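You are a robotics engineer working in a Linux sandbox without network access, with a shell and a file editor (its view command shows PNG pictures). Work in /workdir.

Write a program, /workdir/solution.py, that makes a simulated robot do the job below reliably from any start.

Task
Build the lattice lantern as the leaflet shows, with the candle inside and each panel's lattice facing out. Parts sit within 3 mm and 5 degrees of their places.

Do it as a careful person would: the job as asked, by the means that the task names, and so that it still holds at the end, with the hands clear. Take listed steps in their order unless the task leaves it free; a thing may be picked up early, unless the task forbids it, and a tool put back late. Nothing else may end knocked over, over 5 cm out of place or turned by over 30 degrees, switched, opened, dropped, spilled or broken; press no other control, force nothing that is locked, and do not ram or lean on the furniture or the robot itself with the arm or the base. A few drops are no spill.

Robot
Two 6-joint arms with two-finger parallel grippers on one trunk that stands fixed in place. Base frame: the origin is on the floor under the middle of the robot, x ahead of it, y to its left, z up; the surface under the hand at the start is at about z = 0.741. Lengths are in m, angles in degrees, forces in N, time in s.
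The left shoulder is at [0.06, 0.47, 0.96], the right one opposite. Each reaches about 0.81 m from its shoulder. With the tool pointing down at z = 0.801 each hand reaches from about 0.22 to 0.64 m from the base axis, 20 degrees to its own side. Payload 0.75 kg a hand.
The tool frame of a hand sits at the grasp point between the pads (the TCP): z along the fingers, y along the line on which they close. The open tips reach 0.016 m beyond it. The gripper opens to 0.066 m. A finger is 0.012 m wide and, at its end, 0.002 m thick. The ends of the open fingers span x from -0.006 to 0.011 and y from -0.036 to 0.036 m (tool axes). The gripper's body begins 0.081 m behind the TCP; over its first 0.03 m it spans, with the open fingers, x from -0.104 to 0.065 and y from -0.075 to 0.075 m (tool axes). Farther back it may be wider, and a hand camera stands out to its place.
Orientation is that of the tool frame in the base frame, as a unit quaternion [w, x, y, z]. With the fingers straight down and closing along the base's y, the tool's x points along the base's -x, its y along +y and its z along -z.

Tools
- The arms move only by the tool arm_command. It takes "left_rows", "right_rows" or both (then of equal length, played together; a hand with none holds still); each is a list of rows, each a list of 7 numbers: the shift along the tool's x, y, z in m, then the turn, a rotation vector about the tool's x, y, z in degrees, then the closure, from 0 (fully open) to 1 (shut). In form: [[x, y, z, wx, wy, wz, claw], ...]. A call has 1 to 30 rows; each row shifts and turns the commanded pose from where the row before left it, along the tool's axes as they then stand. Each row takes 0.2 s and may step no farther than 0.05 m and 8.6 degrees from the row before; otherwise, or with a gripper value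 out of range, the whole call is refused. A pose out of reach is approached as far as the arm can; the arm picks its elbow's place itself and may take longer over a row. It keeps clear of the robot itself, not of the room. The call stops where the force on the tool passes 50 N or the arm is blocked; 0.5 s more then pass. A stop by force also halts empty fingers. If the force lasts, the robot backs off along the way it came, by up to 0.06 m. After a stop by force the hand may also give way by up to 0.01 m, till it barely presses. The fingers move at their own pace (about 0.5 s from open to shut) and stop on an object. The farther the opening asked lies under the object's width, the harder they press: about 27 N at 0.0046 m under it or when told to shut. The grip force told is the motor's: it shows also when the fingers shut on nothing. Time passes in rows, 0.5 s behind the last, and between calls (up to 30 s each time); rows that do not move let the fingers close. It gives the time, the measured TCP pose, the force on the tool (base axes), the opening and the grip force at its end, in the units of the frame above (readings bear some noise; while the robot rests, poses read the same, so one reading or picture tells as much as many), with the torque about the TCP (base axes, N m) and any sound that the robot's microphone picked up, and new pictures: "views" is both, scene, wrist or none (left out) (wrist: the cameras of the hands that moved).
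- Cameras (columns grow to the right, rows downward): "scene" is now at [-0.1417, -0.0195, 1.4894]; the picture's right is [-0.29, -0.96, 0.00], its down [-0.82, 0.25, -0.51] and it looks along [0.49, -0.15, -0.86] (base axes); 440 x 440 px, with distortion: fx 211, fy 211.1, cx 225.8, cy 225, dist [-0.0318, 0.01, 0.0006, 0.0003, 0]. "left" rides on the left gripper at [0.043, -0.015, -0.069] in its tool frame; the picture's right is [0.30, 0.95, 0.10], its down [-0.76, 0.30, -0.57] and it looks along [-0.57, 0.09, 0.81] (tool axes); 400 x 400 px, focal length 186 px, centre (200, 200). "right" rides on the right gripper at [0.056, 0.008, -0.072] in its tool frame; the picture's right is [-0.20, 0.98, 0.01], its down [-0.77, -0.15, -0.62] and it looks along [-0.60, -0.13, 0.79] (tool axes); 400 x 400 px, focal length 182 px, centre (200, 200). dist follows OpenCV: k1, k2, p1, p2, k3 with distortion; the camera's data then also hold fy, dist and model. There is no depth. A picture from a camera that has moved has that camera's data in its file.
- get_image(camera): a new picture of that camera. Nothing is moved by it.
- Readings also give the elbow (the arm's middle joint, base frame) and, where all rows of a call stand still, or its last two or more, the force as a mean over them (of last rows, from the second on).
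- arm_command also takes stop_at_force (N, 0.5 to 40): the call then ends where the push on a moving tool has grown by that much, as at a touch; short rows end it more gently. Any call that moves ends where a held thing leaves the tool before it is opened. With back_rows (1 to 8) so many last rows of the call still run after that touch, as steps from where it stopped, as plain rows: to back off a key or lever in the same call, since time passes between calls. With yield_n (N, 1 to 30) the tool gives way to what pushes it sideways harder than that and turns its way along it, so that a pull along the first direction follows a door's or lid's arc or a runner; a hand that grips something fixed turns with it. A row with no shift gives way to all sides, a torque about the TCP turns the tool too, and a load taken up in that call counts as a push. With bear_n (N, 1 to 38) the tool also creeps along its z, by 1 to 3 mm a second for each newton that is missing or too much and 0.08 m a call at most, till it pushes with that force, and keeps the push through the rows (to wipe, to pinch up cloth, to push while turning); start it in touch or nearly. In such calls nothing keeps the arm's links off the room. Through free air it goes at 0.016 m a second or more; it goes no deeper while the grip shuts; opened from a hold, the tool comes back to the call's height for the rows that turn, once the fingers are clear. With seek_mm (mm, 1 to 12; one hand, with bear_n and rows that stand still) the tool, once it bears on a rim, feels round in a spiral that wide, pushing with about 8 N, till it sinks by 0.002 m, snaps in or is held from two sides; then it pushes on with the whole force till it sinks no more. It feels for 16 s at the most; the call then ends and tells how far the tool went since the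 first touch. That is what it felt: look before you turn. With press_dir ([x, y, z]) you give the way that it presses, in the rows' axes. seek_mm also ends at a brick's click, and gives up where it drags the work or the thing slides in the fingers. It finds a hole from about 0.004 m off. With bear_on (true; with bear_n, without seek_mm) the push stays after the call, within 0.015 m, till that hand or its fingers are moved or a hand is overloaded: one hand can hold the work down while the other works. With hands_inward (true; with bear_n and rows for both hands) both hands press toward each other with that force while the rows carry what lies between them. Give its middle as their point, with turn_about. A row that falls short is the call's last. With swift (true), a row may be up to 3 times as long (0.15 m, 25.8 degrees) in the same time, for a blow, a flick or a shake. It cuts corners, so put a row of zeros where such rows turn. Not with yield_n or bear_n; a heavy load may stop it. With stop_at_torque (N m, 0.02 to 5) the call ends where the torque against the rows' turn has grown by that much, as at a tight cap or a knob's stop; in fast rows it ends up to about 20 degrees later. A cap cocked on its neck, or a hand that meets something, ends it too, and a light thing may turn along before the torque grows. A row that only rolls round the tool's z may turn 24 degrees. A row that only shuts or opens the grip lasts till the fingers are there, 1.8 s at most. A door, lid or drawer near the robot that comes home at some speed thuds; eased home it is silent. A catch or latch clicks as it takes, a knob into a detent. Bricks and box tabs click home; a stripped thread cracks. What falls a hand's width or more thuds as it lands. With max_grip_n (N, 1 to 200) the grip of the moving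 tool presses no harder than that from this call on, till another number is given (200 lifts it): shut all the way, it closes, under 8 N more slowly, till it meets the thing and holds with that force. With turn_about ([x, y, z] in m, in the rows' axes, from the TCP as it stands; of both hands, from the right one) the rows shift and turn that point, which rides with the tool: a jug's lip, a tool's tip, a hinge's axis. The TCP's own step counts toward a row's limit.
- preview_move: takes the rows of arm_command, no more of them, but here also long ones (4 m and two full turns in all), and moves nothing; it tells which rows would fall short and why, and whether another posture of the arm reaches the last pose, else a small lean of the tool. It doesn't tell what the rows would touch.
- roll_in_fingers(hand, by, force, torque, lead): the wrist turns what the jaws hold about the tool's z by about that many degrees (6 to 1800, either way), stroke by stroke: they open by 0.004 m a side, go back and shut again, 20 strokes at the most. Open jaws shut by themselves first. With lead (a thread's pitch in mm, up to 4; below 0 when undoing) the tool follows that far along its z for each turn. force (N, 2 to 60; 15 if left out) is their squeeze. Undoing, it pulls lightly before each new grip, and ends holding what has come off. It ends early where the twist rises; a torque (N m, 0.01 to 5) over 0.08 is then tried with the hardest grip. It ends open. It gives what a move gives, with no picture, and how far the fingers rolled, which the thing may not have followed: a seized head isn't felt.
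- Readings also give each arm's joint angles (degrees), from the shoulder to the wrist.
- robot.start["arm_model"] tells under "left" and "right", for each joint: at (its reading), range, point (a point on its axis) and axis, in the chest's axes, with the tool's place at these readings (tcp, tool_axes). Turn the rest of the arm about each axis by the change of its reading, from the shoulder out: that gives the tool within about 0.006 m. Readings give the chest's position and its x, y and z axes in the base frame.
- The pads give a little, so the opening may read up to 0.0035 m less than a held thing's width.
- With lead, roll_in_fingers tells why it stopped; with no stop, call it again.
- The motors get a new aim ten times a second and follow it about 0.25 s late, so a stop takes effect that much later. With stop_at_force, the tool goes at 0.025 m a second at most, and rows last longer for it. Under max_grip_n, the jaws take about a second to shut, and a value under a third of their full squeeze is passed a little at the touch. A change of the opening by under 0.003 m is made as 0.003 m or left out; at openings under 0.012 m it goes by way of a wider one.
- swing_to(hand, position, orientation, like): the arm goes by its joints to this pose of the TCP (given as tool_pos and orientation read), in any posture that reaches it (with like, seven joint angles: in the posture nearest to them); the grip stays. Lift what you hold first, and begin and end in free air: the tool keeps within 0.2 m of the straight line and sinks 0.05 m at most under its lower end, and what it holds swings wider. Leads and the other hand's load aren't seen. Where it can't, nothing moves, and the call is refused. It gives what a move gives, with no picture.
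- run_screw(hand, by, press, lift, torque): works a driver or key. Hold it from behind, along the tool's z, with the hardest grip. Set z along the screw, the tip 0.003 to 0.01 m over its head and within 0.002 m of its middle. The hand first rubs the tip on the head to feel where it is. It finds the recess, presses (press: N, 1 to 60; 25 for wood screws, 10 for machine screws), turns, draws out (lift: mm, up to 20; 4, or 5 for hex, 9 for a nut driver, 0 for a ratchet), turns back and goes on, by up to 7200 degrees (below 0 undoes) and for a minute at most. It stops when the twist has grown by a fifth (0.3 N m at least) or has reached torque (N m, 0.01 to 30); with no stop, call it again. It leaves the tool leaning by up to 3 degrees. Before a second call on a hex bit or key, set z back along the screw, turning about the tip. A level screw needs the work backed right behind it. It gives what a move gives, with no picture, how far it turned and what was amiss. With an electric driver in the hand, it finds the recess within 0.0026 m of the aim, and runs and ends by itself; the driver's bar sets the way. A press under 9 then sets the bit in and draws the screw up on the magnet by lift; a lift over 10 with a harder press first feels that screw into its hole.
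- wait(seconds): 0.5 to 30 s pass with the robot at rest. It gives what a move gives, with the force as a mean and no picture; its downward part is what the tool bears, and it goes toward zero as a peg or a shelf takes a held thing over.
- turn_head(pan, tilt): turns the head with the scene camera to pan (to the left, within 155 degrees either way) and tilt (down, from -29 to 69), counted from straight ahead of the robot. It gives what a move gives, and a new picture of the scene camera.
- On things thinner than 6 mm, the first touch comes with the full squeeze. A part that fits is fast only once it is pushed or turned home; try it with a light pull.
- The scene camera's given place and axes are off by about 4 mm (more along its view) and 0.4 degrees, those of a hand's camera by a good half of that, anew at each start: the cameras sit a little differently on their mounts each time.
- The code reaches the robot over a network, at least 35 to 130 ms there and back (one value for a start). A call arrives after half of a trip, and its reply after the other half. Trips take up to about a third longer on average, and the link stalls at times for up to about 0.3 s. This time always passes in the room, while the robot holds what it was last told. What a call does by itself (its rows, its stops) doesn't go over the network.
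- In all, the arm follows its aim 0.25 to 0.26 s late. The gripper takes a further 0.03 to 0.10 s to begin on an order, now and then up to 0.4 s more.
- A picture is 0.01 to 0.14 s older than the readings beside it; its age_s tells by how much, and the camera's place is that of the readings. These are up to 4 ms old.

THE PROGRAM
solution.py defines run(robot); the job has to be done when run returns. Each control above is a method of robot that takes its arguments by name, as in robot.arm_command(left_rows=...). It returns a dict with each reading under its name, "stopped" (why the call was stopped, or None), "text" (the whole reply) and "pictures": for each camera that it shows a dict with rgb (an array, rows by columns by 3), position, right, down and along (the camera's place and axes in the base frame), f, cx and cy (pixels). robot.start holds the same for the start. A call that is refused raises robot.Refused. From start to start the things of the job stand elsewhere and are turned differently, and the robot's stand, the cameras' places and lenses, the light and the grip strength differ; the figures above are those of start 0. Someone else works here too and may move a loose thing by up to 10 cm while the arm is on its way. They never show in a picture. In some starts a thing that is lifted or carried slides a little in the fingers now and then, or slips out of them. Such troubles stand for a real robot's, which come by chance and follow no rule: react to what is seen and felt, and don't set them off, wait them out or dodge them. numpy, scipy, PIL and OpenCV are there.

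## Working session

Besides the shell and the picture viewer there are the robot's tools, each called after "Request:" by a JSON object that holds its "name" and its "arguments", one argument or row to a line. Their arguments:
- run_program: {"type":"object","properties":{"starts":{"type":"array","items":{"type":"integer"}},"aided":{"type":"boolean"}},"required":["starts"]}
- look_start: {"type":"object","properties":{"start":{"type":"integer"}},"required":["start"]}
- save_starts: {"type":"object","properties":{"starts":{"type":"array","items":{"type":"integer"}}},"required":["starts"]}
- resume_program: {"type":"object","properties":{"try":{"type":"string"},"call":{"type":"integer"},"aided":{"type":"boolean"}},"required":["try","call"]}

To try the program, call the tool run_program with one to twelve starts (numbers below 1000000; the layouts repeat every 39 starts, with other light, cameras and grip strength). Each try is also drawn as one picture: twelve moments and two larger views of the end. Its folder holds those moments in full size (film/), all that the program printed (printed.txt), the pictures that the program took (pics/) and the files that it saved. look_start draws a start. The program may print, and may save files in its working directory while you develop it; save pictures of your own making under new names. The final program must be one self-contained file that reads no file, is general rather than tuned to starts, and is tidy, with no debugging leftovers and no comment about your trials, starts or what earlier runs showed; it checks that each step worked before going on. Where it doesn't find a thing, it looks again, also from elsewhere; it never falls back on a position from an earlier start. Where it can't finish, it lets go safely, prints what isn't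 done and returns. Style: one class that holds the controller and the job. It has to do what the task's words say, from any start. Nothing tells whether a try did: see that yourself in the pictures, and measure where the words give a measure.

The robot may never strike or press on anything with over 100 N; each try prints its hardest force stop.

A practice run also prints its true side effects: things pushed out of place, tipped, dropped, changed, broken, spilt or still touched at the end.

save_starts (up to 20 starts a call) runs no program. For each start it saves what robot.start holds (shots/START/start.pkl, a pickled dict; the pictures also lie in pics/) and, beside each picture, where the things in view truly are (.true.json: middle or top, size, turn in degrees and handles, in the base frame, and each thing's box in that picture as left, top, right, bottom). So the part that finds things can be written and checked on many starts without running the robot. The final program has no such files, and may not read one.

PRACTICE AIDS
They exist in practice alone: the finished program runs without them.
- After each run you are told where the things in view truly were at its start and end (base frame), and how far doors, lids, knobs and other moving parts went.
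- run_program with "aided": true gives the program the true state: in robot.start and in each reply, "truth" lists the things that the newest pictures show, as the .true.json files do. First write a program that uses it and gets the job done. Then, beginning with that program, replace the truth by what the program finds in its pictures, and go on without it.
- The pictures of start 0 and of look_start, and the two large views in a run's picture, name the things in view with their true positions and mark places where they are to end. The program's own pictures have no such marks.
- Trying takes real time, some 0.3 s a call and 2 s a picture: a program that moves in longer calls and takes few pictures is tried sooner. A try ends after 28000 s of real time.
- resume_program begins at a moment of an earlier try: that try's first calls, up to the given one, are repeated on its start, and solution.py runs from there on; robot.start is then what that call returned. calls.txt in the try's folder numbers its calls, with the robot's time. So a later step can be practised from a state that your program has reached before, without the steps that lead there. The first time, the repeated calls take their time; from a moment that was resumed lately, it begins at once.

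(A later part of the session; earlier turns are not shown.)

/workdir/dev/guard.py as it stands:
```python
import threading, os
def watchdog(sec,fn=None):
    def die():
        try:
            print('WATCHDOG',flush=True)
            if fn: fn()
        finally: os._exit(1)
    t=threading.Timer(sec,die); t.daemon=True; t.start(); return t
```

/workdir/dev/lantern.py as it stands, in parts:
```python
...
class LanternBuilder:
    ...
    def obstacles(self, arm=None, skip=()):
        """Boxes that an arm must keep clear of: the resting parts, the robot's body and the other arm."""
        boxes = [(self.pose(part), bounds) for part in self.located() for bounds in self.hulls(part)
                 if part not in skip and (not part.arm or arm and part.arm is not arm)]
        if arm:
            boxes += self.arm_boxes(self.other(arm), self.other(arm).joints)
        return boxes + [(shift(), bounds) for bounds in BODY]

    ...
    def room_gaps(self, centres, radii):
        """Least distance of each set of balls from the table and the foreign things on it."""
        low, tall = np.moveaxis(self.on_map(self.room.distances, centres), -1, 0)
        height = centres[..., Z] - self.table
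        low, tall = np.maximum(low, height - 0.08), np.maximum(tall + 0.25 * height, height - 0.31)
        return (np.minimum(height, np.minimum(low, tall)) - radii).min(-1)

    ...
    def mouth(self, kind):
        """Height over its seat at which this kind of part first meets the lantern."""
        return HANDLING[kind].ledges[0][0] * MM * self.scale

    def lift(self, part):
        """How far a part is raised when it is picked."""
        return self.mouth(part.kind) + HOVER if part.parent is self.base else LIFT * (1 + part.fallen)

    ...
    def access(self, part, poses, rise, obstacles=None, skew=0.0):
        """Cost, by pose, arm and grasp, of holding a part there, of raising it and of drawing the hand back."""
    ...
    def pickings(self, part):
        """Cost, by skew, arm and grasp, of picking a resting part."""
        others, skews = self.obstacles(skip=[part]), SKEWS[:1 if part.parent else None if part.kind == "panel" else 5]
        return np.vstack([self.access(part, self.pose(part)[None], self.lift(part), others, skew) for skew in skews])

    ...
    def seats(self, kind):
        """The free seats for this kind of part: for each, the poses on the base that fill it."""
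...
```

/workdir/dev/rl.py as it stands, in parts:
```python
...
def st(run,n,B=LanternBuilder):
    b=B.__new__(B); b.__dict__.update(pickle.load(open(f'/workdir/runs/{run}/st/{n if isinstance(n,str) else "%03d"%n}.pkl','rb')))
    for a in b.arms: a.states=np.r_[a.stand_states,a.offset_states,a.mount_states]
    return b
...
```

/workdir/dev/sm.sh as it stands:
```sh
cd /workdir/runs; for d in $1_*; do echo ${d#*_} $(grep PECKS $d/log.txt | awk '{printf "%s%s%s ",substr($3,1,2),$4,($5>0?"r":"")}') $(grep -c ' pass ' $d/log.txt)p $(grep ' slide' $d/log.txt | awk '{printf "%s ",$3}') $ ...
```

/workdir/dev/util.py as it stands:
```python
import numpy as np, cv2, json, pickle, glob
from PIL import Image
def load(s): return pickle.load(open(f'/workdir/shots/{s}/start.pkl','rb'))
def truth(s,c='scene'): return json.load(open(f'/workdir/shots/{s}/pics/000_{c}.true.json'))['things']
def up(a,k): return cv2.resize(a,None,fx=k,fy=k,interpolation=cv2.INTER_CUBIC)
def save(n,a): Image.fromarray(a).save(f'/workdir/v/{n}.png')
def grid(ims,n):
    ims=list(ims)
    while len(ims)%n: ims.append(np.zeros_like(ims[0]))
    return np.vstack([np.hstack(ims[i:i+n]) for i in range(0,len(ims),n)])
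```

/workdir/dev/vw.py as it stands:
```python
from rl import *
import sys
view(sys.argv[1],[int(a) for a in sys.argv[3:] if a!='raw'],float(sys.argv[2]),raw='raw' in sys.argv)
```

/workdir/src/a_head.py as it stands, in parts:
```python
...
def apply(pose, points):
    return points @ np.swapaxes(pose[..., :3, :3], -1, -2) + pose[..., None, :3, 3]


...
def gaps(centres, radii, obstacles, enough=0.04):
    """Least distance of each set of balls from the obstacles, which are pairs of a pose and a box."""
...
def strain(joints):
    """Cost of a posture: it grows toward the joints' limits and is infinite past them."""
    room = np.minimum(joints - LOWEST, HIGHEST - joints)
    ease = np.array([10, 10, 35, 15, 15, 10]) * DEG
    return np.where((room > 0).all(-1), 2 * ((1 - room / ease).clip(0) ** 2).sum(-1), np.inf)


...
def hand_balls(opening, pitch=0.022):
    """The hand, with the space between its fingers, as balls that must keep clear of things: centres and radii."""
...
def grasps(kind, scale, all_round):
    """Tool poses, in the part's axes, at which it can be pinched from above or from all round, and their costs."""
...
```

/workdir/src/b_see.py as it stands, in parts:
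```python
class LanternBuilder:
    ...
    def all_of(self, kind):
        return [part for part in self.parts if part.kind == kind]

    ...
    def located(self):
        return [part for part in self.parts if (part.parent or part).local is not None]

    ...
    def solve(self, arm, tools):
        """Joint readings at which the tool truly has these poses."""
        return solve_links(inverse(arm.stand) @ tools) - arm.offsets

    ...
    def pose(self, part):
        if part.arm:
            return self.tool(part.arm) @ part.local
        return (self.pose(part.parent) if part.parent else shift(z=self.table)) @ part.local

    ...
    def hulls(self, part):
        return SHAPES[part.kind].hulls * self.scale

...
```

```bash
cd /workdir/dev; cat rl.py; cat wrap.py; ls ../runs/032_start87 ../runs/032_start87/film; grep -n "=== step\|Trouble" ../runs/032_start87/log.txt | tail -40
```

```text
from wrap import *
from util import save,grid
from PIL import Image
def calls(run):
    f=open(f'/workdir/runs/{run}/calls.pkl','rb'); L=[]
    while True:
        try: L.append(pickle.load(f))
        except Exception: return L
def st(run,n,B=LanternBuilder):
    b=B.__new__(B); b.__dict__.update(pickle.load(open(f'/workdir/runs/{run}/st/{n if isinstance(n,str) else "%03d"%n}.pkl','rb')))
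    for a in b.arms: a.states=np.r_[a.stand_states,a.offset_states,a.mount_states]
    return b
def plot(series,xr,yr,w=500,h=330,title=''):
    im=np.full((h,w,3),255,np.uint8); f=lambda x,y:(int((x-xr[0])/(xr[1]-xr[0])*w),int(h-(y-yr[0])/(yr[1]-yr[0])*h))
    for r,ax in((xr,0),(yr,1)):
        s=10**np.floor(np.log10((r[1]-r[0])/3)); s*=2 if (r[1]-r[0])/s>12 else 1
        for v in np.arange(np.ceil(r[0]/s),r[1]/s)*s:
            a,b=(f(v,yr[0]),f(v,yr[1])) if ax==0 else (f(xr[0],v),f(xr[1],v)); cv2.line(im,a,b,(150,)*3 if abs(v)<1e-9 else (225,)*3); cv2.putText(im,'%g'%round(v,4),(a[0]+1,a[1]-2),0,.35,(0,0,0))
    for (x,y),c in zip(series,[(220,0,0),(0,0,220),(0,150,0),(200,130,0)]):
        for p in zip(x,y): cv2.circle(im,f(*np.clip(p,-1e4,1e4)),1,c,-1)
    cv2.putText(im,title,(40,14),0,.5,(0,0,0)); return im
def shots(run):
    L=[(n,kw['camera'],r['pictures'][kw['camera']]) for n,k,kw,r in calls(run) if k=='get_image']
    F=sorted((f for f in glob.glob(f'/workdir/runs/{run}/pics/*.png')),key=lambda f:int(os.path.basename(f).split('_')[0]))[-len(L):]
    return {n:(c,p,f) for (n,c,p),f in zip(L,F)}
def shot(S,n): c,p,f=S[n]; assert c in f; return {**p,'rgb':np.array(Image.open(f).convert('RGB'))}
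def overlay(b,pic,k=1,parts=None):
    im=cv2.resize(pic.rgb.clip(0,255).astype(np.uint8),None,fx=k,fy=k,interpolation=cv2.INTER_CUBIC)
    for p in b.located() if parts is None else parts:
        _,v,e=b.sight(pic,[p])
        for u in trace(pic,v,e)[0][::2]:
            x,y=((u+.5)*k-.5).round().astype(int); im[y,x]=(255,0,255) if p.misses else (0,255,255)
    return im
def view(run,ns,k=1,cols=3,raw=False):
    S=shots(run); ims=[]
    for n in ns:
        n=min(S,key=lambda m:abs(m-n)); c=S[n][0]; s=shot(S,n)
        if c=='scene': im=cv2.resize(s['rgb'][40:280,90:400],(int(400*k),int(400*k)),interpolation=cv2.INTER_CUBIC)
        else: b=st(run,n); im=overlay(b,b.picture(b.arms[c=='right'],s),k,[] if raw else None)
        cv2.putText(im,f'{n} {c}',(4,14),0,.5,(255,255,0)); ims.append(im)
    save('a',grid(ims,min(cols,len(ims))))
import os; os.environ['OMP_NUM_THREADS']=os.environ['OPENBLAS_NUM_THREADS']='1'
import pickle,time,traceback,shutil,glob
from lantern import *
from guard import watchdog
cv2.setNumThreads(1)
np.set_printoptions(precision=1,suppress=True,linewidth=200)
U=1/spread(1,1)
class Proxy:
    def __init__(s,r): s.r=r; s.start=r.start; s.Refused=r.Refused; s.n=0; s.f=open('calls.pkl','wb'); s.log=open('log.txt','w',buffering=1); s.last=r.start
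    def __getattr__(s,k):
        def f(**kw):
            r=getattr(s.r,k)(**kw); s.n+=1; s.last=r
            pickle.dump((s.n,k,kw,{**r,'pictures':{c:{a:b for a,b in p.items() if a!='rgb'} for c,p in r['pictures'].items()}}),s.f); s.f.flush()
            if r.get('stopped') or any(w in r['text'] for w in('out of reach','short','sound','thud','click','itself')):
                s.say('   !!',k,r.get('stopped'),[l[:200] for l in r['text'].split('\n') if not l.startswith(('left_','right_','chest','head','clock'))])
            return r
        return f
    def say(s,*a): print(s.n,*a,file=s.log)
def state(b): return {k:v for k,v in b.__dict__.items() if k not in('robot','cur')}
class Dev(LanternBuilder):
    cur=None
    def say(s,*a): s.robot.say(*a)
    def dump(s,name,full=False): pickle.dump({k:v for k,v in state(s).items() if full or k not in('room','shared')},open(f'st/{name}.pkl','wb'))
    def observe(s,arm,shot,leave=()):
        s.dump('%03d'%s.robot.n); p=super().observe(arm,shot,leave); m=[f'{q.name}:{q.misses}' for q in s.parts if q.misses and q.name in s.__dict__.setdefault('miss',[])]; s.miss=[]
        if m: s.say('   missed',arm.name,*m)
        return p
    def track(s,pic,p):
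        m=p.misses; r=super().track(pic,p)
        if p.misses>m: s.__dict__.setdefault('miss',[]).append(p.name)
        return r
    def fit_next(s):
        s.dump('step%03d'%s.robot.n,True); s.say('=== step',s.undone()[0].kind,'cpu=%.0f'%time.process_time(),'s=%.4f z=%.4f'%(s.scale,s.table)); return super().fit_next()
    def detect(s,pic,p,*a):
        r=super().detect(pic,p,*a); s.say('  detect',p.name,pic.camera.name,'%.2f'%r[0],None if r[1] is None else r[1][:2,3]*1000); return r
    def refit(s,p,pics,*d):
        a=p.local; r=super().refit(p,pics,*d); s.say('  refit',p.name,'%.2f'%r,between(a,p.local)*U); return r
    def align(s,*a):
        r=super().align(*a); s.lastscore=r[1]; return r
    def confirm(s,root,pics):
        s.lastscore=9
        try: return super().confirm(root,pics)
        finally: P=s.pose(root); s.say('   confirm',root.name,'%.2f'%s.lastscore,P[:2,3]*1000,'%.1f'%np.degrees(np.arctan2(P[1,0],P[0,0])),*(['now',between(s.above(s.cur,0),s.pose(s.cur))*U] if s.cur else []))
    def grip(s,arm,p,g,skew=0.):
        s.say(' pass' if p.arm else ' pick',p.name,arm.name,'tilt %.0f'%np.degrees(np.arccos(-g[2,2])),(g@PINCH)[:3,3]*1000,'skew %.0f'%(skew/DEG))
        r=super().grip(arm,p,g,skew); s.say('  closed w=%.1f'%(arm.opening*1000),between(s.pose(p)@g,s.tool(arm))*U); return r
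    def better_place(s,p):
        r=super().better_place(p)
        if r: s.say(' slide',p.name,r.arm.name,s.pose(p)[:2,3]*1000,r.way[-1][:2,3]*1000,'%.0f'%(between(s.pose(p),r.way[-1])[5]/DEG),[q.name for q in r.in_way])
        return r
    def set_down(s,p,*a):
        super().set_down(p,*a); s.say(' set down',p.name,p.local[:2,3]*1000)
    def insert(s,p):
        s.say(' insert',p.name,p.arm.name,p.seat[:3,3]*1000); s.cur=p
        try: return super().insert(p)
        finally: s.cur=None
    def check_seat(s,p,pics):
        s.say(' check',p.name); super().check_seat(p,pics); s.say(' placed',p.name)
    def pass_ledge(s,p,ledge,drift):
        r=super().pass_ledge(p,ledge,drift); s.pecks+=1; s.say('      peck',round(ledge[0]/s.scale*1000),'drift',-drift*1000,'IN' if r is None else r*1000); return r
    def sink(s,p):
        s.pecks=s.rubs=0
        try: return super().sink(p)
        finally: s.say('  PECKS',p.kind,s.pecks,s.rubs)
    def attempt(s,step,*a):
        def f():
            try: step(*a)
            except RuntimeError: raise
            except Exception: s.say(traceback.format_exc()); print('BUG',traceback.format_exc()[-300:]); raise
        return super().attempt(f)
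    def glide(s,arm,tools,*a,**k):
        if np.shape(tools)==SPIRAL.shape: s.say('      rub',s.offset(arm.part)*U); s.rubs+=1
        super().glide(arm,tools,*a,**k)
        if np.shape(tools)==(2,4,4) and s.cur: s.say('      land',s.offset(arm.part)*U)
    def lower(s,p,h,*a,**k):
        super().lower(p,h,*a,**k); s.say('      low ','%.1f'%(h*1000),s.offset(p)*U)
def run(robot,B=Dev,limit=3000,resume=None):
    watchdog(limit); os.makedirs('st',exist_ok=True); shutil.copy('/workdir/dev/lantern.py','lantern_used.txt'); px=Proxy(robot)
    if robot.start['clock']>1:
        def load(f):
            b=B.__new__(B); b.__dict__.update(pickle.load(open(f,'rb'))); b.robot=px; b.__dict__.setdefault('reviewed',True); b.f=f; b.__dict__.setdefault('strays',[])
            for p in b.parts: p.__dict__.setdefault('fumbles',[]); p.__dict__.setdefault('rounds',0); p.__dict__.setdefault('grasp',None if p.local is None else inverse(p.local))
            q=np.array([a.joints for a in b.arms]); b.read(robot.start); return abs(q-[a.joints for a in b.arms]).sum(),b
        e,b=min(map(load,[resume] if isinstance(resume,str) else [f'/workdir/runs/{r}/st/step{n:03d}.pkl' for r,n in resume]),key=lambda x:x[0]); px.n=int(b.f.split('step')[-1][:-4]); print(b.f,'%.4f'%e)
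    else: b=B(px)
    import lantern; lantern.print=lambda *a:(px.say('PRINT',*a),print(px.n,*a,flush=True))
    try: b.build()
    except Exception: px.say(traceback.format_exc()); print(traceback.format_exc()[-600:])
    b.dump('end',True); px.say('END fitted',sum(p.fitted for p in b.parts),'cpu %.0f'%time.process_time()); print('fitted',sum(p.fitted for p in b.parts))
../runs/032_start87:
calls.pkl
calls.txt
film
film.png
lantern_used.txt
log.txt
pics
printed.txt
solution.py
st

../runs/032_start87/film:
00_0s.png
01_50s.png
02_97s.png
03_172s.png
04_274s.png
05_436s.png
06_613s.png
07_851s.png
08_1051s.png
09_1298s.png
10_1522s.png
11_1725s.png
101:223 === step post cpu=34 s=0.9887 z=0.7404
122:265 === step post cpu=37 s=0.9885 z=0.7406
142:303 === step panel cpu=40 s=0.9885 z=0.7404
185:362 === step panel cpu=47 s=0.9886 z=0.7406
216:428 PRINT Trouble: panel 1 does not sit in its seat
217:428 === step panel cpu=52 s=0.9884 z=0.7406
246:479 === step panel cpu=56 s=0.9884 z=0.7405
276:528 === step panel cpu=60 s=0.9884 z=0.7404
306:575 === step rail cpu=63 s=0.9884 z=0.7404
329:608 === step rail cpu=66 s=0.9882 z=0.7409
351:644 === step handle cpu=68 s=0.9882 z=0.7408
355:657 PRINT Trouble: handle 1 cannot be brought to a seat
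356:657 === step handle cpu=70 s=0.9881 z=0.7407
358:661 PRINT Trouble: handle 1 cannot be brought to a seat
359:661 === step handle cpu=71 s=0.9881 z=0.7404
361:666 PRINT Trouble: handle 1 cannot be brought to a seat
362:666 === step handle cpu=73 s=0.9881 z=0.7404
364:670 PRINT Trouble: handle 1 cannot be brought to a seat
365:670 === step handle cpu=74 s=0.9881 z=0.7403
367:675 PRINT Trouble: handle 1 cannot be brought to a seat
368:675 === step handle cpu=76 s=0.9881 z=0.7403
370:681 PRINT Trouble: handle 1 cannot be brought to a seat
371:681 === step handle cpu=78 s=0.9881 z=0.7403
373:685 PRINT Trouble: handle 1 cannot be brought to a seat
374:685 === step handle cpu=79 s=0.9881 z=0.7403
376:690 PRINT Trouble: handle 1 cannot be brought to a seat
377:690 === step handle cpu=81 s=0.9881 z=0.7403
379:696 PRINT Trouble: handle 1 cannot be brought to a seat
380:696 === step handle cpu=83 s=0.9881 z=0.7403
382:701 PRINT Trouble: handle 1 cannot be brought to a seat
383:701 === step handle cpu=85 s=0.9881 z=0.7402
385:706 PRINT Trouble: handle 1 cannot be brought to a seat
386:706 === step handle cpu=86 s=0.9881 z=0.7402
388:710 PRINT Trouble: handle 1 cannot be brought to a seat
389:710 === step handle cpu=88 s=0.9881 z=0.7402
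391:715 PRINT Trouble: handle 1 cannot be brought to a seat
392:715 === step handle cpu=90 s=0.9881 z=0.7402
394:719 PRINT Trouble: handle 1 cannot be brought to a seat
395:719 === step handle cpu=91 s=0.9881 z=0.7402
397:724 PRINT Trouble: handle 1 cannot be brought to a seat
```

```bash
cd /workdir/dev; cat > z1.py <<'E'
from rl import *
b=st('032_start87','step657')
p=b.all_of('handle')[0]
for q in b.located():
    if not q.parent: P=b.pose(q); print(q.name,P[:3,3]*1000,np.degrees(np.arctan2(P[1,0],P[0,0])))
c=b.pickings(p); print(c.min((2)))
tools,costs=b.grasps(p)
others=b.obstacles(skip=[p])
for sk in SKEWS:
    c0=b.access(p,b.pose(p)[None],b.lift(p),None,sk); c1=b.access(p,b.pose(p)[None],b.lift(p),others,sk)
    print(sk/DEG,c0.min(-1),c1.min(-1))
for seat in b.seats('handle'):
    print(b.access(p,b.pose(b.base)@seat,b.mouth('handle')+HOVER,others).min(-1))
E
python z1.py
```

```text
base 1 [373.8   9.2 740.7] 93.0511149757758
rack 1 [ 489.7 -129.8  740.7] 96.56035181051283
holder 1 [521.5 322.5 740.7] 4.6603945062523815
handle 1 [557.3 -39.  740.7] 5.184754131080882
[[inf inf]
 [inf inf]
 [inf inf]
 [inf inf]
 [inf inf]]
0.0 [[inf 1.3]] [[inf inf]]
-10.0 [[9.8 4.1]] [[inf inf]]
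10.0 [[9.8 4. ]] [[inf inf]]
-20.0 [[9.1 7.1]] [[inf inf]]
20.0 [[9.2 7.1]] [[inf inf]]
-31.0 [[11.7 10.8]] [[inf inf]]
31.0 [[11.9 12.5]] [[13.7  inf]]
-42.0 [[18.4 14.4]] [[inf inf]]
42.0 [[15.5 14.4]] [[15.8  inf]]
[[0.1 0.3]
 [0.1 0.3]]
```

View /workdir/runs/032_start87/film.png

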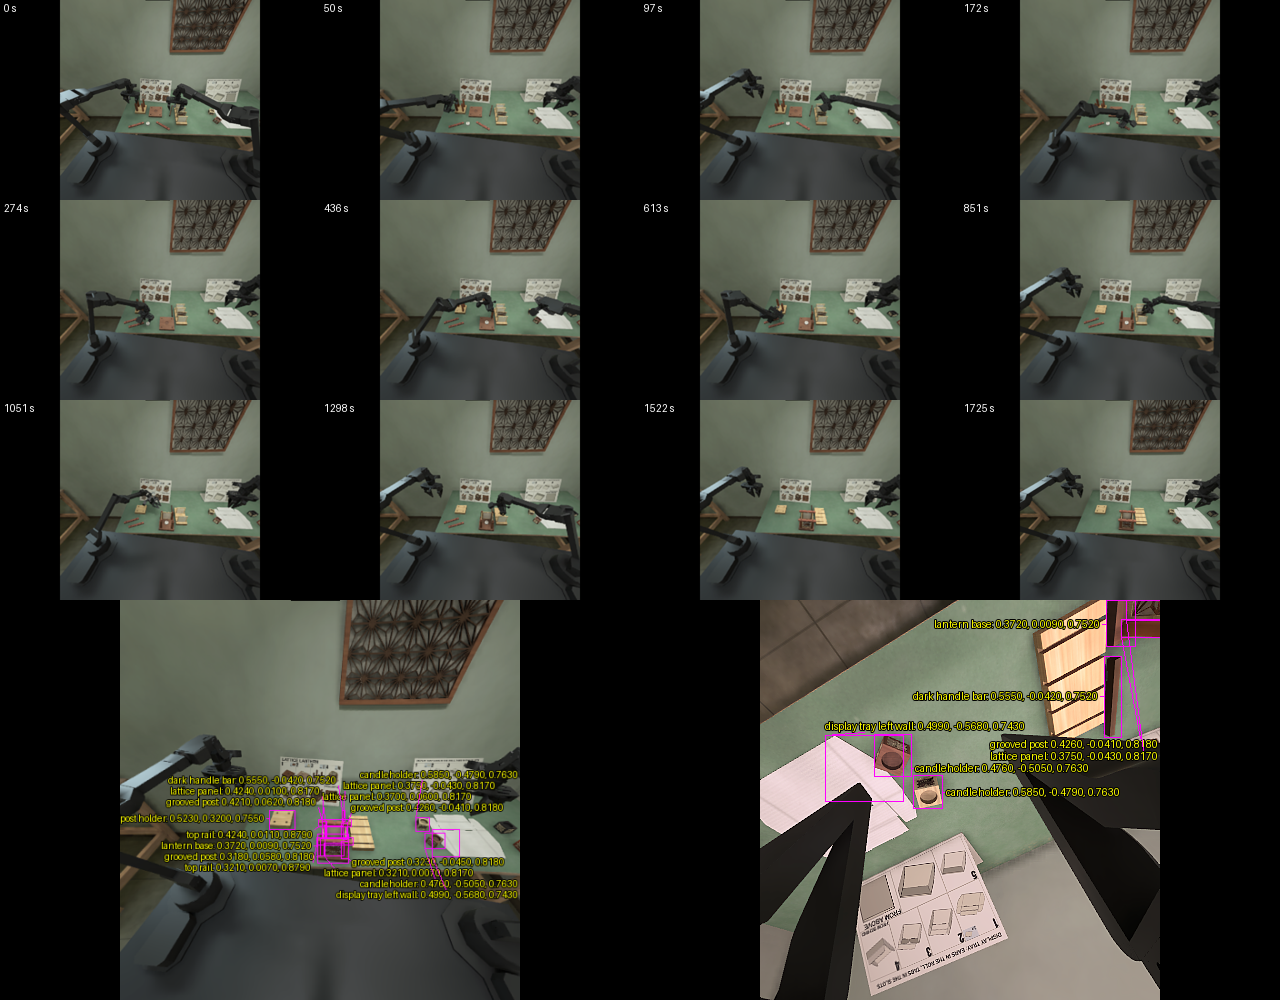

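```bash
cd /workdir/dev; grep -n "slide\|set down" ../runs/032_start87/log.txt; cat > z1.py <<'E'
from rl import *
for s in ('step303','step657'):
  b=st('032_start87',s)
  p=b.all_of('handle')[0]
  for q in b.located():
    if not q.parent: P=b.pose(q); print(q.name,P[:3,3]*1000,np.degrees(np.arctan2(P[1,0],P[0,0])))
  print(b.pickings(p).min(2).T)
tools,costs=b.grasps(p); arm=b.arms[1]
T=b.pose(p)@tools; J=b.solve(arm,T); ok=np.isfinite(costs+strain(J))
for sp in (16,8):
  hand=hand_balls((12+sp)*MM,FINE)
  for i in np.flatnonzero(ok):
    c=apply(T[i],hand[0])[None]
    g={q.name:gaps(c,hand[1],[(b.pose(q),h) for h in b.hulls(q)])[0] for q in b.located() if q is not p}
    k=min(g,key=g.get); r=b.room_gaps(c,hand[1])[0]
    if min(g[k],r)>-0.004: print(sp,i,(tools[i]@PINCH)[:3,3]*1000,'tilt %.0f'%np.degrees(np.arcsin(tools[i][0,2])),k,'%.1f'%(g[k]*1000),'room %.1f'%(r*1000))
E
python z1.py; cat dry.sh; ls
```

```text
9:50  slide base 1 left [514.3 145.9] [374.3   5.9] -0 ['rail 1']
14:72  set down rail 1 [360. 380.]
16:72  slide base 1 left [514.2 145.7] [374.2   5.7] 0 []
base 1 [370.4   9.  740.4] 93.65677753951046
rack 1 [ 488.8 -129.3  740.4] 96.01833166819314
holder 1 [520.8 321.1 740.4] 4.223366197251172
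rail 1 [360.3 378.9 740.4] 119.88949905400098
rail 2 [317.6 311.8 740.4] 117.31346124857338
export OMP_NUM_THREADS=1 OPENBLAS_NUM_THREADS=1
(python u9.py 0 > /tmp/a0 & python u9.py 1 > /tmp/a1; wait); cat /tmp/a0 /tmp/a1 | sort -n
006_start6.pkl
006_start6b.pkl
006_start6c.pkl
006_start8.pkl
006_start8b.pkl
006_start8c.pkl
__pycache__
b6.pkl
b8.pkl
dd.py
draw.py
drive.py
dry.sh
e10.py
e11.py
e12.py
e13.py
e14.py
e15.py
e16.py
e17.py
e18.py
e3.py
e4.py
e5.py
e6.py
e7.py
e8.py
e9.py
ed.py
fake.py
guard.py
kin.py
lantern.py
o0
o1
o8
q1.py
q2.py
q3.py
q4.py
q5.py
q6.py
q7.py
q8.py
q9.py
r1.py
r10.py
r11.py
r2.py
r3.py
r4.py
r5.py
r6.py
r7.py
r8.py
r9.py
rl.py
sm.sh
sol_dev.py
sol_drop.py
sol_inj.py
sol_res.py
sol_rub.py
t1.py
t2.py
t3.py
t4.py
t5.py
t6.py
t7.py
t8.py
t9.py
top.py
u1.py
u10.py
u11.py
u2.py
u3.py
u4.py
u5.py
u6.py
u7.py
u8.py
u9.py
util.py
vis.py
vw.py
w1.py
w2.py
w3.py
w4.py
w5.py
w6.py
w7.py
w8.py
w9.py
wrap.py
x1.py
x2.py
x3.py
x4.py
y1.py
y2.py
y3.py
y4.py
y5.py
y6.py
y7.py
y8.py
y9.py
z1.py
z2.py
z3.pyTraceback (most recent call last):
  File "/workdir/dev/z1.py", line 7, in <module>
    print(b.pickings(p).min(2).T)
          ~~~~~~~~~~^^^
  File "/workdir/dev/lantern.py", line 1219, in pickings
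    return np.vstack([self.access(part, self.pose(part)[None], self.lift(part), others, skew) for skew in skews])
                                        ~~~~~~~~~^^^^^^
  File "/workdir/dev/lantern.py", line 578, in pose
    return (self.pose(part.parent) if part.parent else shift(z=self.table)) @ part.local
           ~~~~~~~~~~~~~~~~~~~~~~~~~~~~~~~~~~~~~~~~~~~~~~~~~~~~~~~~~~~~~~~~~^~~~~~~~~~~~
ValueError: matmul: Input operand 1 does not have enough dimensions (has 0, gufunc core with signature (n?,k),(k,m?)->(n?,m?) requires 1)
```

```bash
cd /workdir/dev; sed -i "s/for s in ('step303','step657')/for s in ('step657',)/" z1.py; python z1.py; sed -n 1,16p ../runs/032_start87/log.txt; cat u9.py
```

```text
base 1 [373.8   9.2 740.7] 93.0511149757758
rack 1 [ 489.7 -129.8  740.7] 96.56035181051283
holder 1 [521.5 322.5 740.7] 4.6603945062523815
handle 1 [557.3 -39.  740.7] 5.184754131080882
[[inf inf inf inf inf]
 [inf inf inf inf inf]]
16 3 [ 0.   0.  14.5] tilt 36 rack 1 -0.8 room 7.8
16 30 [-14.8   0.   13.9] tilt 24 post 4 -3.0 room 7.8
16 55 [14.8  0.  14.5] tilt 36 rack 1 -0.8 room 7.8
8 3 [ 0.   0.  14.5] tilt 36 rail 2 -0.6 room 7.8
8 30 [-14.8   0.   13.9] tilt 24 post 4 -3.0 room 7.8
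8 55 [14.8  0.  14.5] tilt 36 rack 1 2.0 room 7.8
3   detect base 1 scene 0.12 [511.6 141.3]
3   detect rack 1 scene 0.18 [ 485.4 -133.5]
3   detect holder 1 scene 0.16 [517.8 316.3]
3   detect candle 1 scene 0.37 [341.3 193.9]
3   detect rail 1 scene 0.29 [343.   40.9]
3   detect rail 2 scene 0.24 [314.1 307.6]
3   detect handle 1 scene 0.04 [ 300.3 -321.7]
50 === step candle cpu=6 s=0.9898 z=0.7404
50  slide base 1 left [514.3 145.9] [374.3   5.9] -0 ['rail 1']
56   refit rail 1 0.59 [-0.1  0.1  0.   0.   0.   0. ]
56  pick rail 1 left tilt 0 [-13.9   0.    7. ] skew 0
60    confirm rail 1 0.65 [345.7  44.3] 64.6
66   closed w=19.0 [ 0.   0.   1.1  0.   0.2 -0. ]
72  set down rail 1 [360. 380.]
72 === step candle cpu=10 s=0.9896 z=0.7404
72  slide base 1 left [514.2 145.7] [374.2   5.7] 0 []
from u4 import *
np.set_printoptions(precision=1,suppress=True,linewidth=200)
def world(s,B=LanternBuilder):
    st=load(s); b=B(Record(start=st)); pic=b.picture(b.head,st['pictures']['scene']); T=layout(s)
    g=lambda k:[x for x in T if x['name']==NAME[k]]
    b.correct(np.eye(len(b.covariance))[1]*(g('rack')[0]['size'][1]/.22-1)); b.table=g('rack')[0]['foot_top_z'][0]; b.covariance[1,1]=0
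    for p in b.parts:
        if not p.parent:
            i=int(p.name[-1])-1
            if i<len(g(p.kind)): x=g(p.kind)[i]; p.local=shift(*x['centre'][:2])@turn(Z,x['yaw']*DEG)
            else:
                sc,l,_=b.detect(pic,p); p.local=l if sc>.08 else None
    for p in b.parts:
        if p.parent:
            x=min(g(p.kind),key=lambda x:length(b.middle(p)-x['centre'])); P=b.pose(p); a=x['yaw']*DEG-np.arctan2(P[1,0],P[0,0])
            p.local=p.local@turn(Z,a+np.pi*(p.kind=='panel')); p.facing[:]=1; p.sightings=1
    for p in b.parts: p.home=p.local
    b.room=Record(distances=np.ones(GRID+(2,),np.float32),free=np.float32(np.minimum(GRID_X-.2,.68-GRID_X)[:,None]*np.ones(GRID)))
    for a in b.arms: a.joints=b.parked(a)
    b.surveyed=True; return b
def tilt(g): return np.degrees(np.arccos(-g[2,2]))
def dry(b):
    out=[]
    def slide(p):
        m=b.better_place(p)
        if m:
            out.append('[%.0f>%.0f %s%s%d %.0f %.0f %.0f%s]'%(*b.effort(p,m.way[[0,-1]]),p.kind[0].upper(),m.arm.name[0],round(tilt(m.grasp)/12),*(m.way[-1]-b.pose(p))[:2,3]*100,between(b.pose(p),m.way[-1])[5]/DEG,''.join(' '+q.kind[0] for q in m.in_way))); p.local=shift(z=-b.table)@m.way[-1]
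            for q in m.in_way: q.local=shift(.27+.06*b.parts.index(q)%4*0,.5 if b.middle(q)[1]>0 else -.5)@shift(.07*(b.parts.index(q)%4))@turn(Z,1.57)
    slide(b.base); slide(b.base); out.append('E%.0f'%b.effort(b.base,b.pose(b.base)[None])[0])
    for kind in('candle','post','panel','rail','handle'):
        for _ in b.all_of(kind):
            parts=[p for p in b.located() if p.kind==kind and not p.fitted]
            if not parts: continue
            if kind=='panel': slide(b.parts[1])
            r=b.next_route(parts if kind in FACES else parts[:1])
            if not r: out.append('XXX'); p=parts[0]; p.local=b.seats(kind)[0,0]
            else: out.append(''.join('%s%d'%(a.name[0],round(tilt(g)/12)) for a,g,_ in r.legs)+('s%d'%round(r.skew/DEG) if r.skew else '')); p=r.part; p.local=r.seat
            p.parent=b.base; p.fitted=True
        out.append('|')
    return out
if __name__=='__main__':
  sh={}
  for s in range(int(sys.argv[1]),39,2):
    b=world(s); b.shared=sh; t=time.time(); P=b.pose(b.base); print('%2d %.2f %5.2f %2.0f'%(s,*P[:2,3],np.degrees(np.arctan2(P[1,0],P[0,0]))%90),*dry(b),'%.0fs'%(time.time()-t),flush=True)
```

```bash
cd /workdir/runs; grep -l "no free edge" */log.txt; for f in $(grep -l "no free edge" */log.txt); do echo $f; grep -n -A6 "no free edge" $f | head -24; done; cd ../dev; sh sm.sh 032; cat sol_inj.py; cat sol_res.py; cat ed.py; cat fake.py
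```

```text
022_start22/log.txt
022_start7/log.txt
022_start22/log.txt
398:817 PRINT Trouble: panel 2 had no free edge
399-817 === step panel cpu=141 s=0.9677 z=0.7471
400-833   refit panel 2 0.54 [-0.1  0.1  0.1  0.4  0.3 -0.1]
401-838   refit panel 2 0.58 [ 0.6  0.5  0.2  0.  -0.2  0.2]
402-839  pick panel 2 left tilt 48 [31.9  0.  99.8] skew -31
403-842    confirm panel 2 0.54 [ 634.  -112.4] 66.0
404-847   closed w=12.2 [ -0.7  -8.5   3.5 -30.4   0.   -0.4]
022_start7/log.txt
284:563 PRINT Trouble: panel 2 had no free edge
285-563 === step panel cpu=97 s=0.9999 z=0.7327
286-571    missed right handle 1:1
287-582   refit panel 2 0.58 [-0.2 -0.1 -0.4 -0.2  0.4 -0.2]
288-582   refit panel 2 0.47 [-0.8 -1.8 20.8 -0.8  0.7 -0.7]
289-582   refit panel 2 0.29 [-0.8  4.3 -5.1 -1.1  4.7  3.8]
290-586   refit panel 2 0.61 [-0.1 -0.5  0.1 -0.4 -0.   0.3]
start52 ca1r po1r po1r po1 po1 pa2 pa2 pa2 pa2 ra1 ra1 ha4r 0p base 595 END fitted 12 cpu 64
start53 ca1 po1r po1 po1r po1 pa2 pa2 pa2 pa2 ra1 ra1 ha8r ha1r 1p base base base 801 END fitted 12 cpu 99
start54 ca1 po1 po1 po1 po1r pa2 pa4 pa2 pa2 ra1r ra1 ha1 0p base base 927 END fitted 12 cpu 206
start55 ca1 po2r po1r po1 po1 pa2 pa2 pa2 pa2 ra1 ra1 ha6r 0p base base 674 END fitted 12 cpu 68
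start56 ca1r po3r po1 po1r po1r pa2 pa2 pa2 pa2 ra1 ra1r ha8r ha5r 1p 767 END fitted 12 cpu 64
start59 ca1 po2r po1 po1r po1r pa2 pa3 pa2 pa2 ra1r ra1 ha2r 0p base 634 END fitted 12 cpu 69
start60 ca2r po1 po1 po1 po1 pa2 pa2 pa2 pa2 ra2r ra1 ha5r 0p base base 701 END fitted 12 cpu 78
start61 ca1 po1 po1r po1 po2 pa2 pa2 pa2 pa4 ra1 ra1 ha1 1p base base base 712 END fitted 12 cpu 75
start62 ca1 po1r po1 po1 po1 pa2 pa2 pa2 pa2 pa6 ra1 ra1 ha3r 0p 717 END fitted 12 cpu 69
start64 ca1 po1 po1r po1r po1r pa4 pa2 pa2 pa2 ra1 ra1 ha1r 1p base base base 683 END fitted 12 cpu 81
start65 ca1 po1 po1r po1 po1 pa2 pa2 pa2 pa8 ra1 ra1 ha1 0p base base 652 END fitted 12 cpu 68
start87 ca1 po1r po1r po1r po1 pa2 pa2 pa2 pa2 pa2 ra1 ra1 0p base base 725 END fitted 11 cpu 93
import sys; sys.path.insert(0,'/workdir/dev')
import wrap,lantern
from wrap import *
class B(wrap.Dev):
    PLAN=None
    def pick(s,arm,p,g,skew):
        first=not p.fallen
        super().pick(arm,p,g,skew)
        if 'plan' not in s.__dict__:
            s.rng=np.random.default_rng(int(s.robot.start['left_tool_pos'][0]*1e4)); s.plan=s.PLAN or {'post':s.rng.integers(4),'panel':s.rng.integers(4),'rail':s.rng.integers(2),'handle':0}
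        if first and s.plan.get(p.kind)==sum(q.fitted for q in s.all_of(p.kind)) and s.undone()[0].kind==p.kind:
            del s.plan[p.kind]
            d=np.r_[s.rng.normal(0,.008,2),s.rng.uniform(.01,.05)]
            s.glide(arm,shift(*d)@s.tool(arm)@twist(np.r_[0,0,0,s.rng.normal(0,(4 if p.kind in FACES else 12)*DEG,3)]))
            arm.closure=1-s.jaws(p)/FULL_OPENING; s.say('INJECT',p.name,d*1000)
            s.attempt(s.glide,arm,shift(*s.rng.normal(0,.015,2),.05)@s.tool(arm)); s.set_opening(arm,0)
            s.check_hold(arm)
def run(robot): wrap.run(robot,B,limit=6000)
import sys; sys.path.insert(0,'/workdir/dev')
import wrap
def run(robot): wrap.run(robot,limit=6000,resume=[('028_start42',638),('028_start43',640),('028_start24',324)])
import glob
def sub(old,new):
    hits=[f for f in sorted(glob.glob('/workdir/src/[a-z]_*.py')) if old in open(f).read()]
    assert len(hits)==1 and open(hits[0]).read().count(old)==1,(hits,old[:80])
    s=open(hits[0]).read(); open(hits[0],'w').write(s.replace(old,new)); build()
def redef(new):
    """Replace the def(s) of the same name and indentation."""
    import re
    new=new.strip('\n')+'\n'; ind=re.match(' *',new).group(); name=re.search(r'def (\w+)\(',new).group(1)
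    pat=re.compile(r'^%sdef %s\(.*\n(?:(?:%s .*)?\n)*'%(ind,name,ind),re.M)
    for f in sorted(glob.glob('/workdir/src/[a-z]_*.py')):
        s=open(f).read(); m=pat.search(s)
        if m:
            tail=len(m.group())-len(m.group().rstrip('\n'))
            open(f,'w').write(s[:m.start()]+new+'\n'*(tail-1)+s[m.end():]); return build()
    raise KeyError(name)
def undef(name,ind='    '):
    redef(ind+'def %s(): XX'%name); sub(ind+'def %s(): XX\n\n'%name+('' if ind else '\n'),'')
def build(): open('/workdir/dev/lantern.py','w').write(''.join(open(f).read() for f in sorted(glob.glob('/workdir/src/[a-z]_*.py'))))
# kinematic stand-in, only to catch coding errors
from u9 import *
import wrap
class Fake:
    Refused=ValueError
    def __init__(s,st,b): s.start=st; s.b=b; s.q={a.name:b.parked(a) for a in b.arms}; s.c={h:q+SAG for h,q in s.q.items()}; s.w={h:.066 for h in SIDE}; s.kind='post'; s.n=0
    def reply(s):
        r={'stopped':None,'text':'','pictures':{},'clock':0}; s.n+=1
        for h,q in s.q.items():
            T=shift(.06,.47*SIDE[h],.96)@links(q)[-1]; m=-SIDE[h]
            r.update({h+'_tool_pos':T[:3,3],h+'_orientation':np.roll(Rotation.from_matrix(T[:3,:3]).as_quat(),1),h+'_width':s.w[h],h+'_joint angles':np.insert(q*[m,1,1,m,1,m]/DEG,2,0)})
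        return r
    def arm_command(s,**k):
        (h,rows),=k.items(); h=h[:-5]
        for r in np.array(rows):
            assert length(r[:3])<.05 and length(r[3:6])<8.6,r
            s.c[h]=solve_links(links(s.c[h])[-1]@twist(np.r_[r[:3],r[3:6]*DEG])); s.q[h]=s.q[h].clip(s.c[h]-SAG-FRICTION,s.c[h]-SAG+FRICTION)
        s.w[h]=.066*(1-r[6]) or HANDLING[s.kind].widths[0]*MM*s.b.scale-MM
        return s.reply()
class Blind(wrap.Dev):
    def dump(s,*a): pass
    def look(s,arm,leave=()): return Record(eye=s.eye(arm),camera=arm)
    def track(s,*a): return True
    def refit(s,*a): return 1
    def read_faces(s,*a): pass
    def confirm(s,*a): pass
    def agreement(s,*a): return 1
    def grip(s,arm,p,*g): s.robot.r.kind=p.kind; return super().grip(arm,p,*g)
if __name__=='__main__':
    os.makedirs('/tmp/f',exist_ok=True); os.chdir('/tmp/f'); b=world(int(sys.argv[1]),Blind); b.robot=wrap.Proxy(Fake(b.robot.start,b)); b.build(); print(b.robot.n,time.process_time())
```

```bash
cd /workdir/runs; awk '$1>=130 && $1<=520' 032_start54/log.txt | grep -v "low \|peck\|land\|PECKS" | cut -c1-150
```

```text
135   refit holder 1 0.61 [-0.1  0.3  0.   0.   0.   0.2]
135   refit post 1 0.45 [  -0.1   -0.6   -0.4   -0.2   -0.3 -103.4]
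135   refit post 2 0.50 [   0.    -0.4    0.    -0.1   -0.3 -172.8]
135   refit post 3 0.41 [ 0.   0.  -0.4 -0.1 -0.  81.9]
135   refit post 4 0.45 [   0.3   -0.4   -0.4   -0.    -0.4 -103.3]
137   refit post 1 0.46 [-0.1  0.   0.   0.   0.   0.4]
137   refit post 2 0.51 [ 0.2  0.1 -0.1  0.1 -0.1 -0.4]
137   refit post 3 0.42 [ 0.  -0.1 -0.1 -0.   0.   0.4]
137   refit post 4 0.46 [-0.1  0.1 -0.1  0.1  0.  -0.1]
141   refit post 2 0.48 [ 0.2 -0.4 -0.2 -0.3 -0.  -0.8]
141   refit post 3 0.40 [ 0.  0. -0. -0. -0. -0.]
141   refit post 4 0.44 [-0.1 -0.  -0.  -0.   0.1 -0.2]
143   refit post 2 0.45 [-0.1  0.  -0.1 -0.   0.   0.1]
143   refit post 3 0.40 [ 0.1 -0.   0.   0.   0.   0.4]
143   refit post 4 0.43 [ 0.  -0.  -0.1  0.  -0.   0.2]
146   refit post 2 0.46 [-0.1  0.  -0.  -0.   0.1 -0.3]
146  pick post 1 left tilt 0 [ 0.   0.  99.8] skew 0
150    confirm holder 1 0.47 [558.8 311.9] 73.6
161   closed w=17.9 [ 0.5  0.9 -0.2 -0.1  0.1 -0.2]
162 PRINT Trouble: the left arm was stopped: stopped in row 8 (left hand): the held thing left the tool; the commanded pose is now the measured one
162 PRINT Trouble: post 1 has slipped
180   refit post 1 0.37 [  0.7  -0.2  -0.   -0.4  -0.1 180. ]
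180   refit post 1 0.20 [-0.  0.  0.  0. -0.  0.]
180   refit post 1 0.14 [0. 0. 0. 0. 0. 0.]
180   refit post 1 0.20 [ 0.  0. -0.  0. -0.  0.]
180   refit post 1 0.19 [ 0. -0. -0. -0.  0. -0.]
180   refit post 1 0.19 [-0.  0.  0.  0.  0. -0.]
182    missed left holder 1:1
184    missed left post 4:1 rail 2:1
184   refit post 1 0.45 [-0.7 -1.4  1.2 -0.8  0.3  1.2]
184 === step post cpu=54 s=0.9300 z=0.7425
186    missed left post 2:1 post 4:2
188    missed left post 4:3 rail 2:2
188   refit post 1 0.46 [ 0.1  1.  -0.7  2.4  0.5 -1.2]
188  pick post 1 left tilt 12 [  0.    0.  100.9] skew 0
192    missed left post 2:1 post 3:1
192    confirm post 1 0.46 [579.4 267. ] -24.3
198   closed w=17.6 [-1.  -0.2  0.1  0.   0.2 -0.3]
199  insert post 1 left [-48.4 -48.4   9.3]
204   refit post 1 0.46 [-0.3  0.2  0.6 -0.   0.3  0.4]
204    confirm base 1 0.56 [323.6  85.6] -174.5 now [-5.  -0.5 33.5 -0.1  1.1  0.7]
209 === step post cpu=57 s=0.9299 z=0.7425
209  insert post 1 left [-48.4 -48.4   9.3]
216    missed right post 2:2 post 4:4
217   refit post 1 0.45 [ 0.   0.4 -1.1  0.3  0.4  0.1]
217    confirm base 1 0.57 [323.7  85.9] -174.5 now [ 0.  -0.4 28.5 -0.   0.1  0.1]
219    missed right post 2:3 post 4:5
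220   refit post 1 0.46 [-0.   0.8 -1.1  0.3  0.5  0.2]
220    confirm base 1 0.58 [323.8  85.9] -174.6 now [ 0.5 -0.6 18.6 -0.2  0.2  0.4]
225    missed right post 2:4 post 4:6
226   refit post 1 0.47 [ 0.2 -0.2  0.2  0.1 -0.1 -0.1]
226    confirm base 1 0.59 [323.6  85.9] -174.5 now [ 0.  -0.4  6.1 -0.1 -0.1 -0.2]
230    missed right post 2:5 post 4:7
231  check post 1
231   refit post 1 0.42 [-0.1 -0.1 -1.1 -0.1  0.3 -0.3]
231  placed post 1
231 === step post cpu=58 s=0.9297 z=0.7426
239   refit holder 1 0.53 [-0.7 -0.5  0.   0.   0.  -0.3]
242   detect holder 1 scene 0.10 [552.7 314.2]
248   refit holder 1 0.19 [-0.  0.  0.  0.  0.  0.]
251   detect holder 1 scene 0.04 [529.8 329.2]
253   detect holder 1 left 0.10 [564.5 311.4]
257    missed left handle 1:1
257   refit holder 1 0.22 [0. 0. 0. 0. 0. 0.]
262   detect holder 1 left 0.05 [582.7 378.2]
264   detect holder 1 left 0.09 [584.3 384.6]
268   refit holder 1 0.12 [0. 0. 0. 0. 0. 0.]
268 PRINT Trouble: holder 1 cannot be made out
268 === step post cpu=67 s=0.9298 z=0.7426
274   detect holder 1 left 0.08 [570.7 315.6]
276    missed left handle 1:1
279   refit holder 1 0.22 [-0.  0.  0.  0.  0.  0.]
284   detect holder 1 left 0.04 [505.8 326.8]
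286   detect holder 1 left 0.07 [559.5 291.9]
288   detect holder 1 left 0.06 [551.7 294.3]
291   detect holder 1 right 0.01 [742.2  22.7]
293   detect holder 1 right 0.00 [ 209.9 -140.5]
296   detect holder 1 left 0.11 [560.6 309.3]
301   refit holder 1 0.20 [0. 0. 0. 0. 0. 0.]
306   detect holder 1 left 0.03 [506.  326.1]
308   detect holder 1 left 0.06 [570.9 315.1]
310   detect holder 1 left 0.06 [551.6 294.7]
313   detect holder 1 right 0.00 [741.9 -15.2]
315   detect holder 1 right 0.00 [ 206.8 -182.1]
318   detect holder 1 left 0.10 [560.4 309.6]
323    missed left base 1:1
323   refit holder 1 0.20 [ 0. -0.  0.  0.  0.  0.]
328   detect holder 1 left 0.10 [560.4 309.7]
333   refit holder 1 0.20 [ 0.  0.  0.  0.  0. -0.]
333 PRINT Trouble: holder 1 cannot be made out
333 === step post cpu=88 s=0.9295 z=0.7426
338   detect holder 1 left 0.10 [560.5 309.3]
343    missed left base 1:1
343   refit holder 1 0.22 [ 0.  0.  0.  0.  0. -0.]
348   detect holder 1 left 0.05 [558.4 301.6]
350   detect holder 1 left 0.07 [560.2 291.2]
352   detect holder 1 left 0.06 [548.1 282.4]
355   detect holder 1 right 0.00 [741.3  25.6]
357   detect holder 1 right 0.00 [ 210.8 -161. ]
360   detect holder 1 left 0.06 [556.  297.6]
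362   detect holder 1 left 0.01 [486.8 505.3]
365   detect holder 1 right 0.00 [ 527.6 -451.6]
367   detect holder 1 right 0.00 [ 534.9 -453.6]
367 PRINT Trouble: holder 1 is nowhere to be seen
367 === step post cpu=101 s=0.9295 z=0.7427
370   detect holder 1 scene 0.10 [551.1 313.9]
376   refit holder 1 0.20 [-0. -0.  0.  0.  0.  0.]
379   detect holder 1 scene 0.05 [510.7 306.9]
381   detect holder 1 left 0.09 [564.2 311.3]
383    missed left handle 1:1
385   refit holder 1 0.23 [-2.5  2.1  0.   0.   0.  -4.5]
391   refit holder 1 0.52 [-0.2 -0.1  0.   0.   0.  -0.1]
394   detect holder 1 scene 0.10 [553.3 314.6]
400   refit holder 1 0.19 [-0. -0.  0.  0.  0.  0.]
403   detect holder 1 scene 0.04 [529.1 328.9]
405   detect holder 1 left 0.10 [566.8 312.5]
407    missed left handle 1:1
410   refit holder 1 0.22 [-4.1  4.3  0.   0.   0.  -7.8]
410   refit post 2 0.08 [ 0.  0.  0. -0. -0.  0.]
410   refit post 3 0.45 [-0.1  0.5 -0.4  0.2 -0.   9.7]
410   refit post 4 0.15 [ 0.  0.  0. -0.  0.  0.]
412    missed left handle 1:1
412   refit post 2 0.15 [ 0.  0. -0. -0. -0.  0.]
412   refit post 3 0.46 [-0.  -0.1  0.  -0.   0.  -0.5]
412   refit post 4 0.13 [ 0.  0.  0. -0.  0.  0.]
415    missed left base 1:1
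415   refit post 2 0.13 [-0. -0.  0. -0. -0.  0.]
415 PRINT Trouble: post 2 has left its place
431   refit post 2 0.41 [ 0.6 -0.2  0.2 -0.5  0.1 -4. ]
431   refit post 2 0.17 [ 0. -0.  0. -0. -0.  0.]
431   refit post 2 0.14 [ 0.  0.  0. -0. -0. -0.]
431   refit post 2 0.24 [  -1.8   -2.    -7.4  -13.     8.  -119.3]
431   refit post 2 0.13 [-0.  0.  0.  0.  0.  0.]
431   refit post 2 0.10 [ 0. -0.  0. -0. -0.  0.]
433    missed left post 4:8
435    missed left post 4:9
435   refit post 2 0.49 [ 0.8 -1.2 -0.4 -0.4 -0.5  0.5]
435 === step post cpu=137 s=0.9295 z=0.7427
438    missed left post 4:10 handle 1:1
440    missed left post 4:11
440   refit post 2 0.48 [-2.4 -0.8  1.   0.1  2.2  0.8]
440  pick post 2 left tilt 12 [  0.    0.  100.9] skew 0
444    confirm post 2 0.39 [602.5 326.1] -113.2
450   closed w=17.9 [-0.2 -0.4  1.   0.1 -0.  -0.1]
451  insert post 2 left [ 48.3 -48.3   9.3]
456   refit post 2 0.38 [ 0.  -0.4  1.  -0.5 -0.3 -0.4]
456    confirm base 1 0.53 [324.1  85.7] -174.6 now [ 1.2 -0.6 32.6  0.1 -0.2 -1.3]
465    missed right rack 1:1
465 === step post cpu=141 s=0.9295 z=0.7427
465  insert post 2 left [ 48.3 -48.3   9.3]
470   refit post 2 0.45 [ 0.6 -1.4 -1.2 -0.5 -0.1  0.3]
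470    confirm base 1 0.55 [323.9  85.3] -174.6 now [ 1.   1.8 30.  -0.1 -0.4 -0. ]
473   refit post 2 0.45 [ 0.4 -0.1 -1.5  0.   0.1  0.3]
473    confirm base 1 0.55 [323.8  85.5] -174.6 now [-0.6 -0.1 18.2 -0.3  0.1  1. ]
477   refit post 2 0.47 [-0.1 -1.6 -0.9 -0.8  0.3  0.4]
477    confirm base 1 0.57 [323.7  85.5] -174.5 now [-0.3 -0.3  5.2 -0.4  0.5  0.3]
482  check post 2
482   refit post 2 0.51 [-0.4 -0.6 -2.1 -0.3  0.2  0.8]
482  placed post 2
482 === step post cpu=142 s=0.9295 z=0.7427
489   refit holder 1 0.59 [-0.1 -0.1  0.   0.   0.  -0.1]
489   refit post 4 0.21 [-0.  0. -0. -0.  0.  0.]
491   refit post 4 0.14 [ 0.  0.  0. -0.  0.  0.]
493    missed left post 3:1
493   refit post 4 0.12 [ 0.  0.  0. -0.  0.  0.]
493 PRINT Trouble: post 4 has left its place
509   refit post 4 0.41 [ 1.1 -1.6 -0.7 -1.2  0.5 88.9]
509   refit post 4 0.17 [ 0.  0.  0. -0. -0. -0.]
509   refit post 4 0.22 [ 0.1  2.1 -4.1 -3.9 -1.2 -6.8]
509   refit post 4 0.09 [0. 0. 0. 0. 0. 0.]
509   refit post 4 0.11 [ 0.  0.  0. -0.  0.  0.]
509   refit post 4 0.10 [ 0.  0. -0. -0. -0. -0.]
514   refit post 4 0.46 [-0.6 -0.4 -0.1 -0.3  0.5 -2.7]
514 === step post cpu=168 s=0.9292 z=0.7427
519   refit post 4 0.45 [ 0.1 -0.5 -0.3 -0.3  0.3 -0.9]
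519  pick post 4 left tilt 0 [ 0.   0.  99.7] skew 0
```

```bash
cd /workdir/dev; python vw.py 032_start54 1 146 182 184 188 237 239
```

```text
(no output)
```

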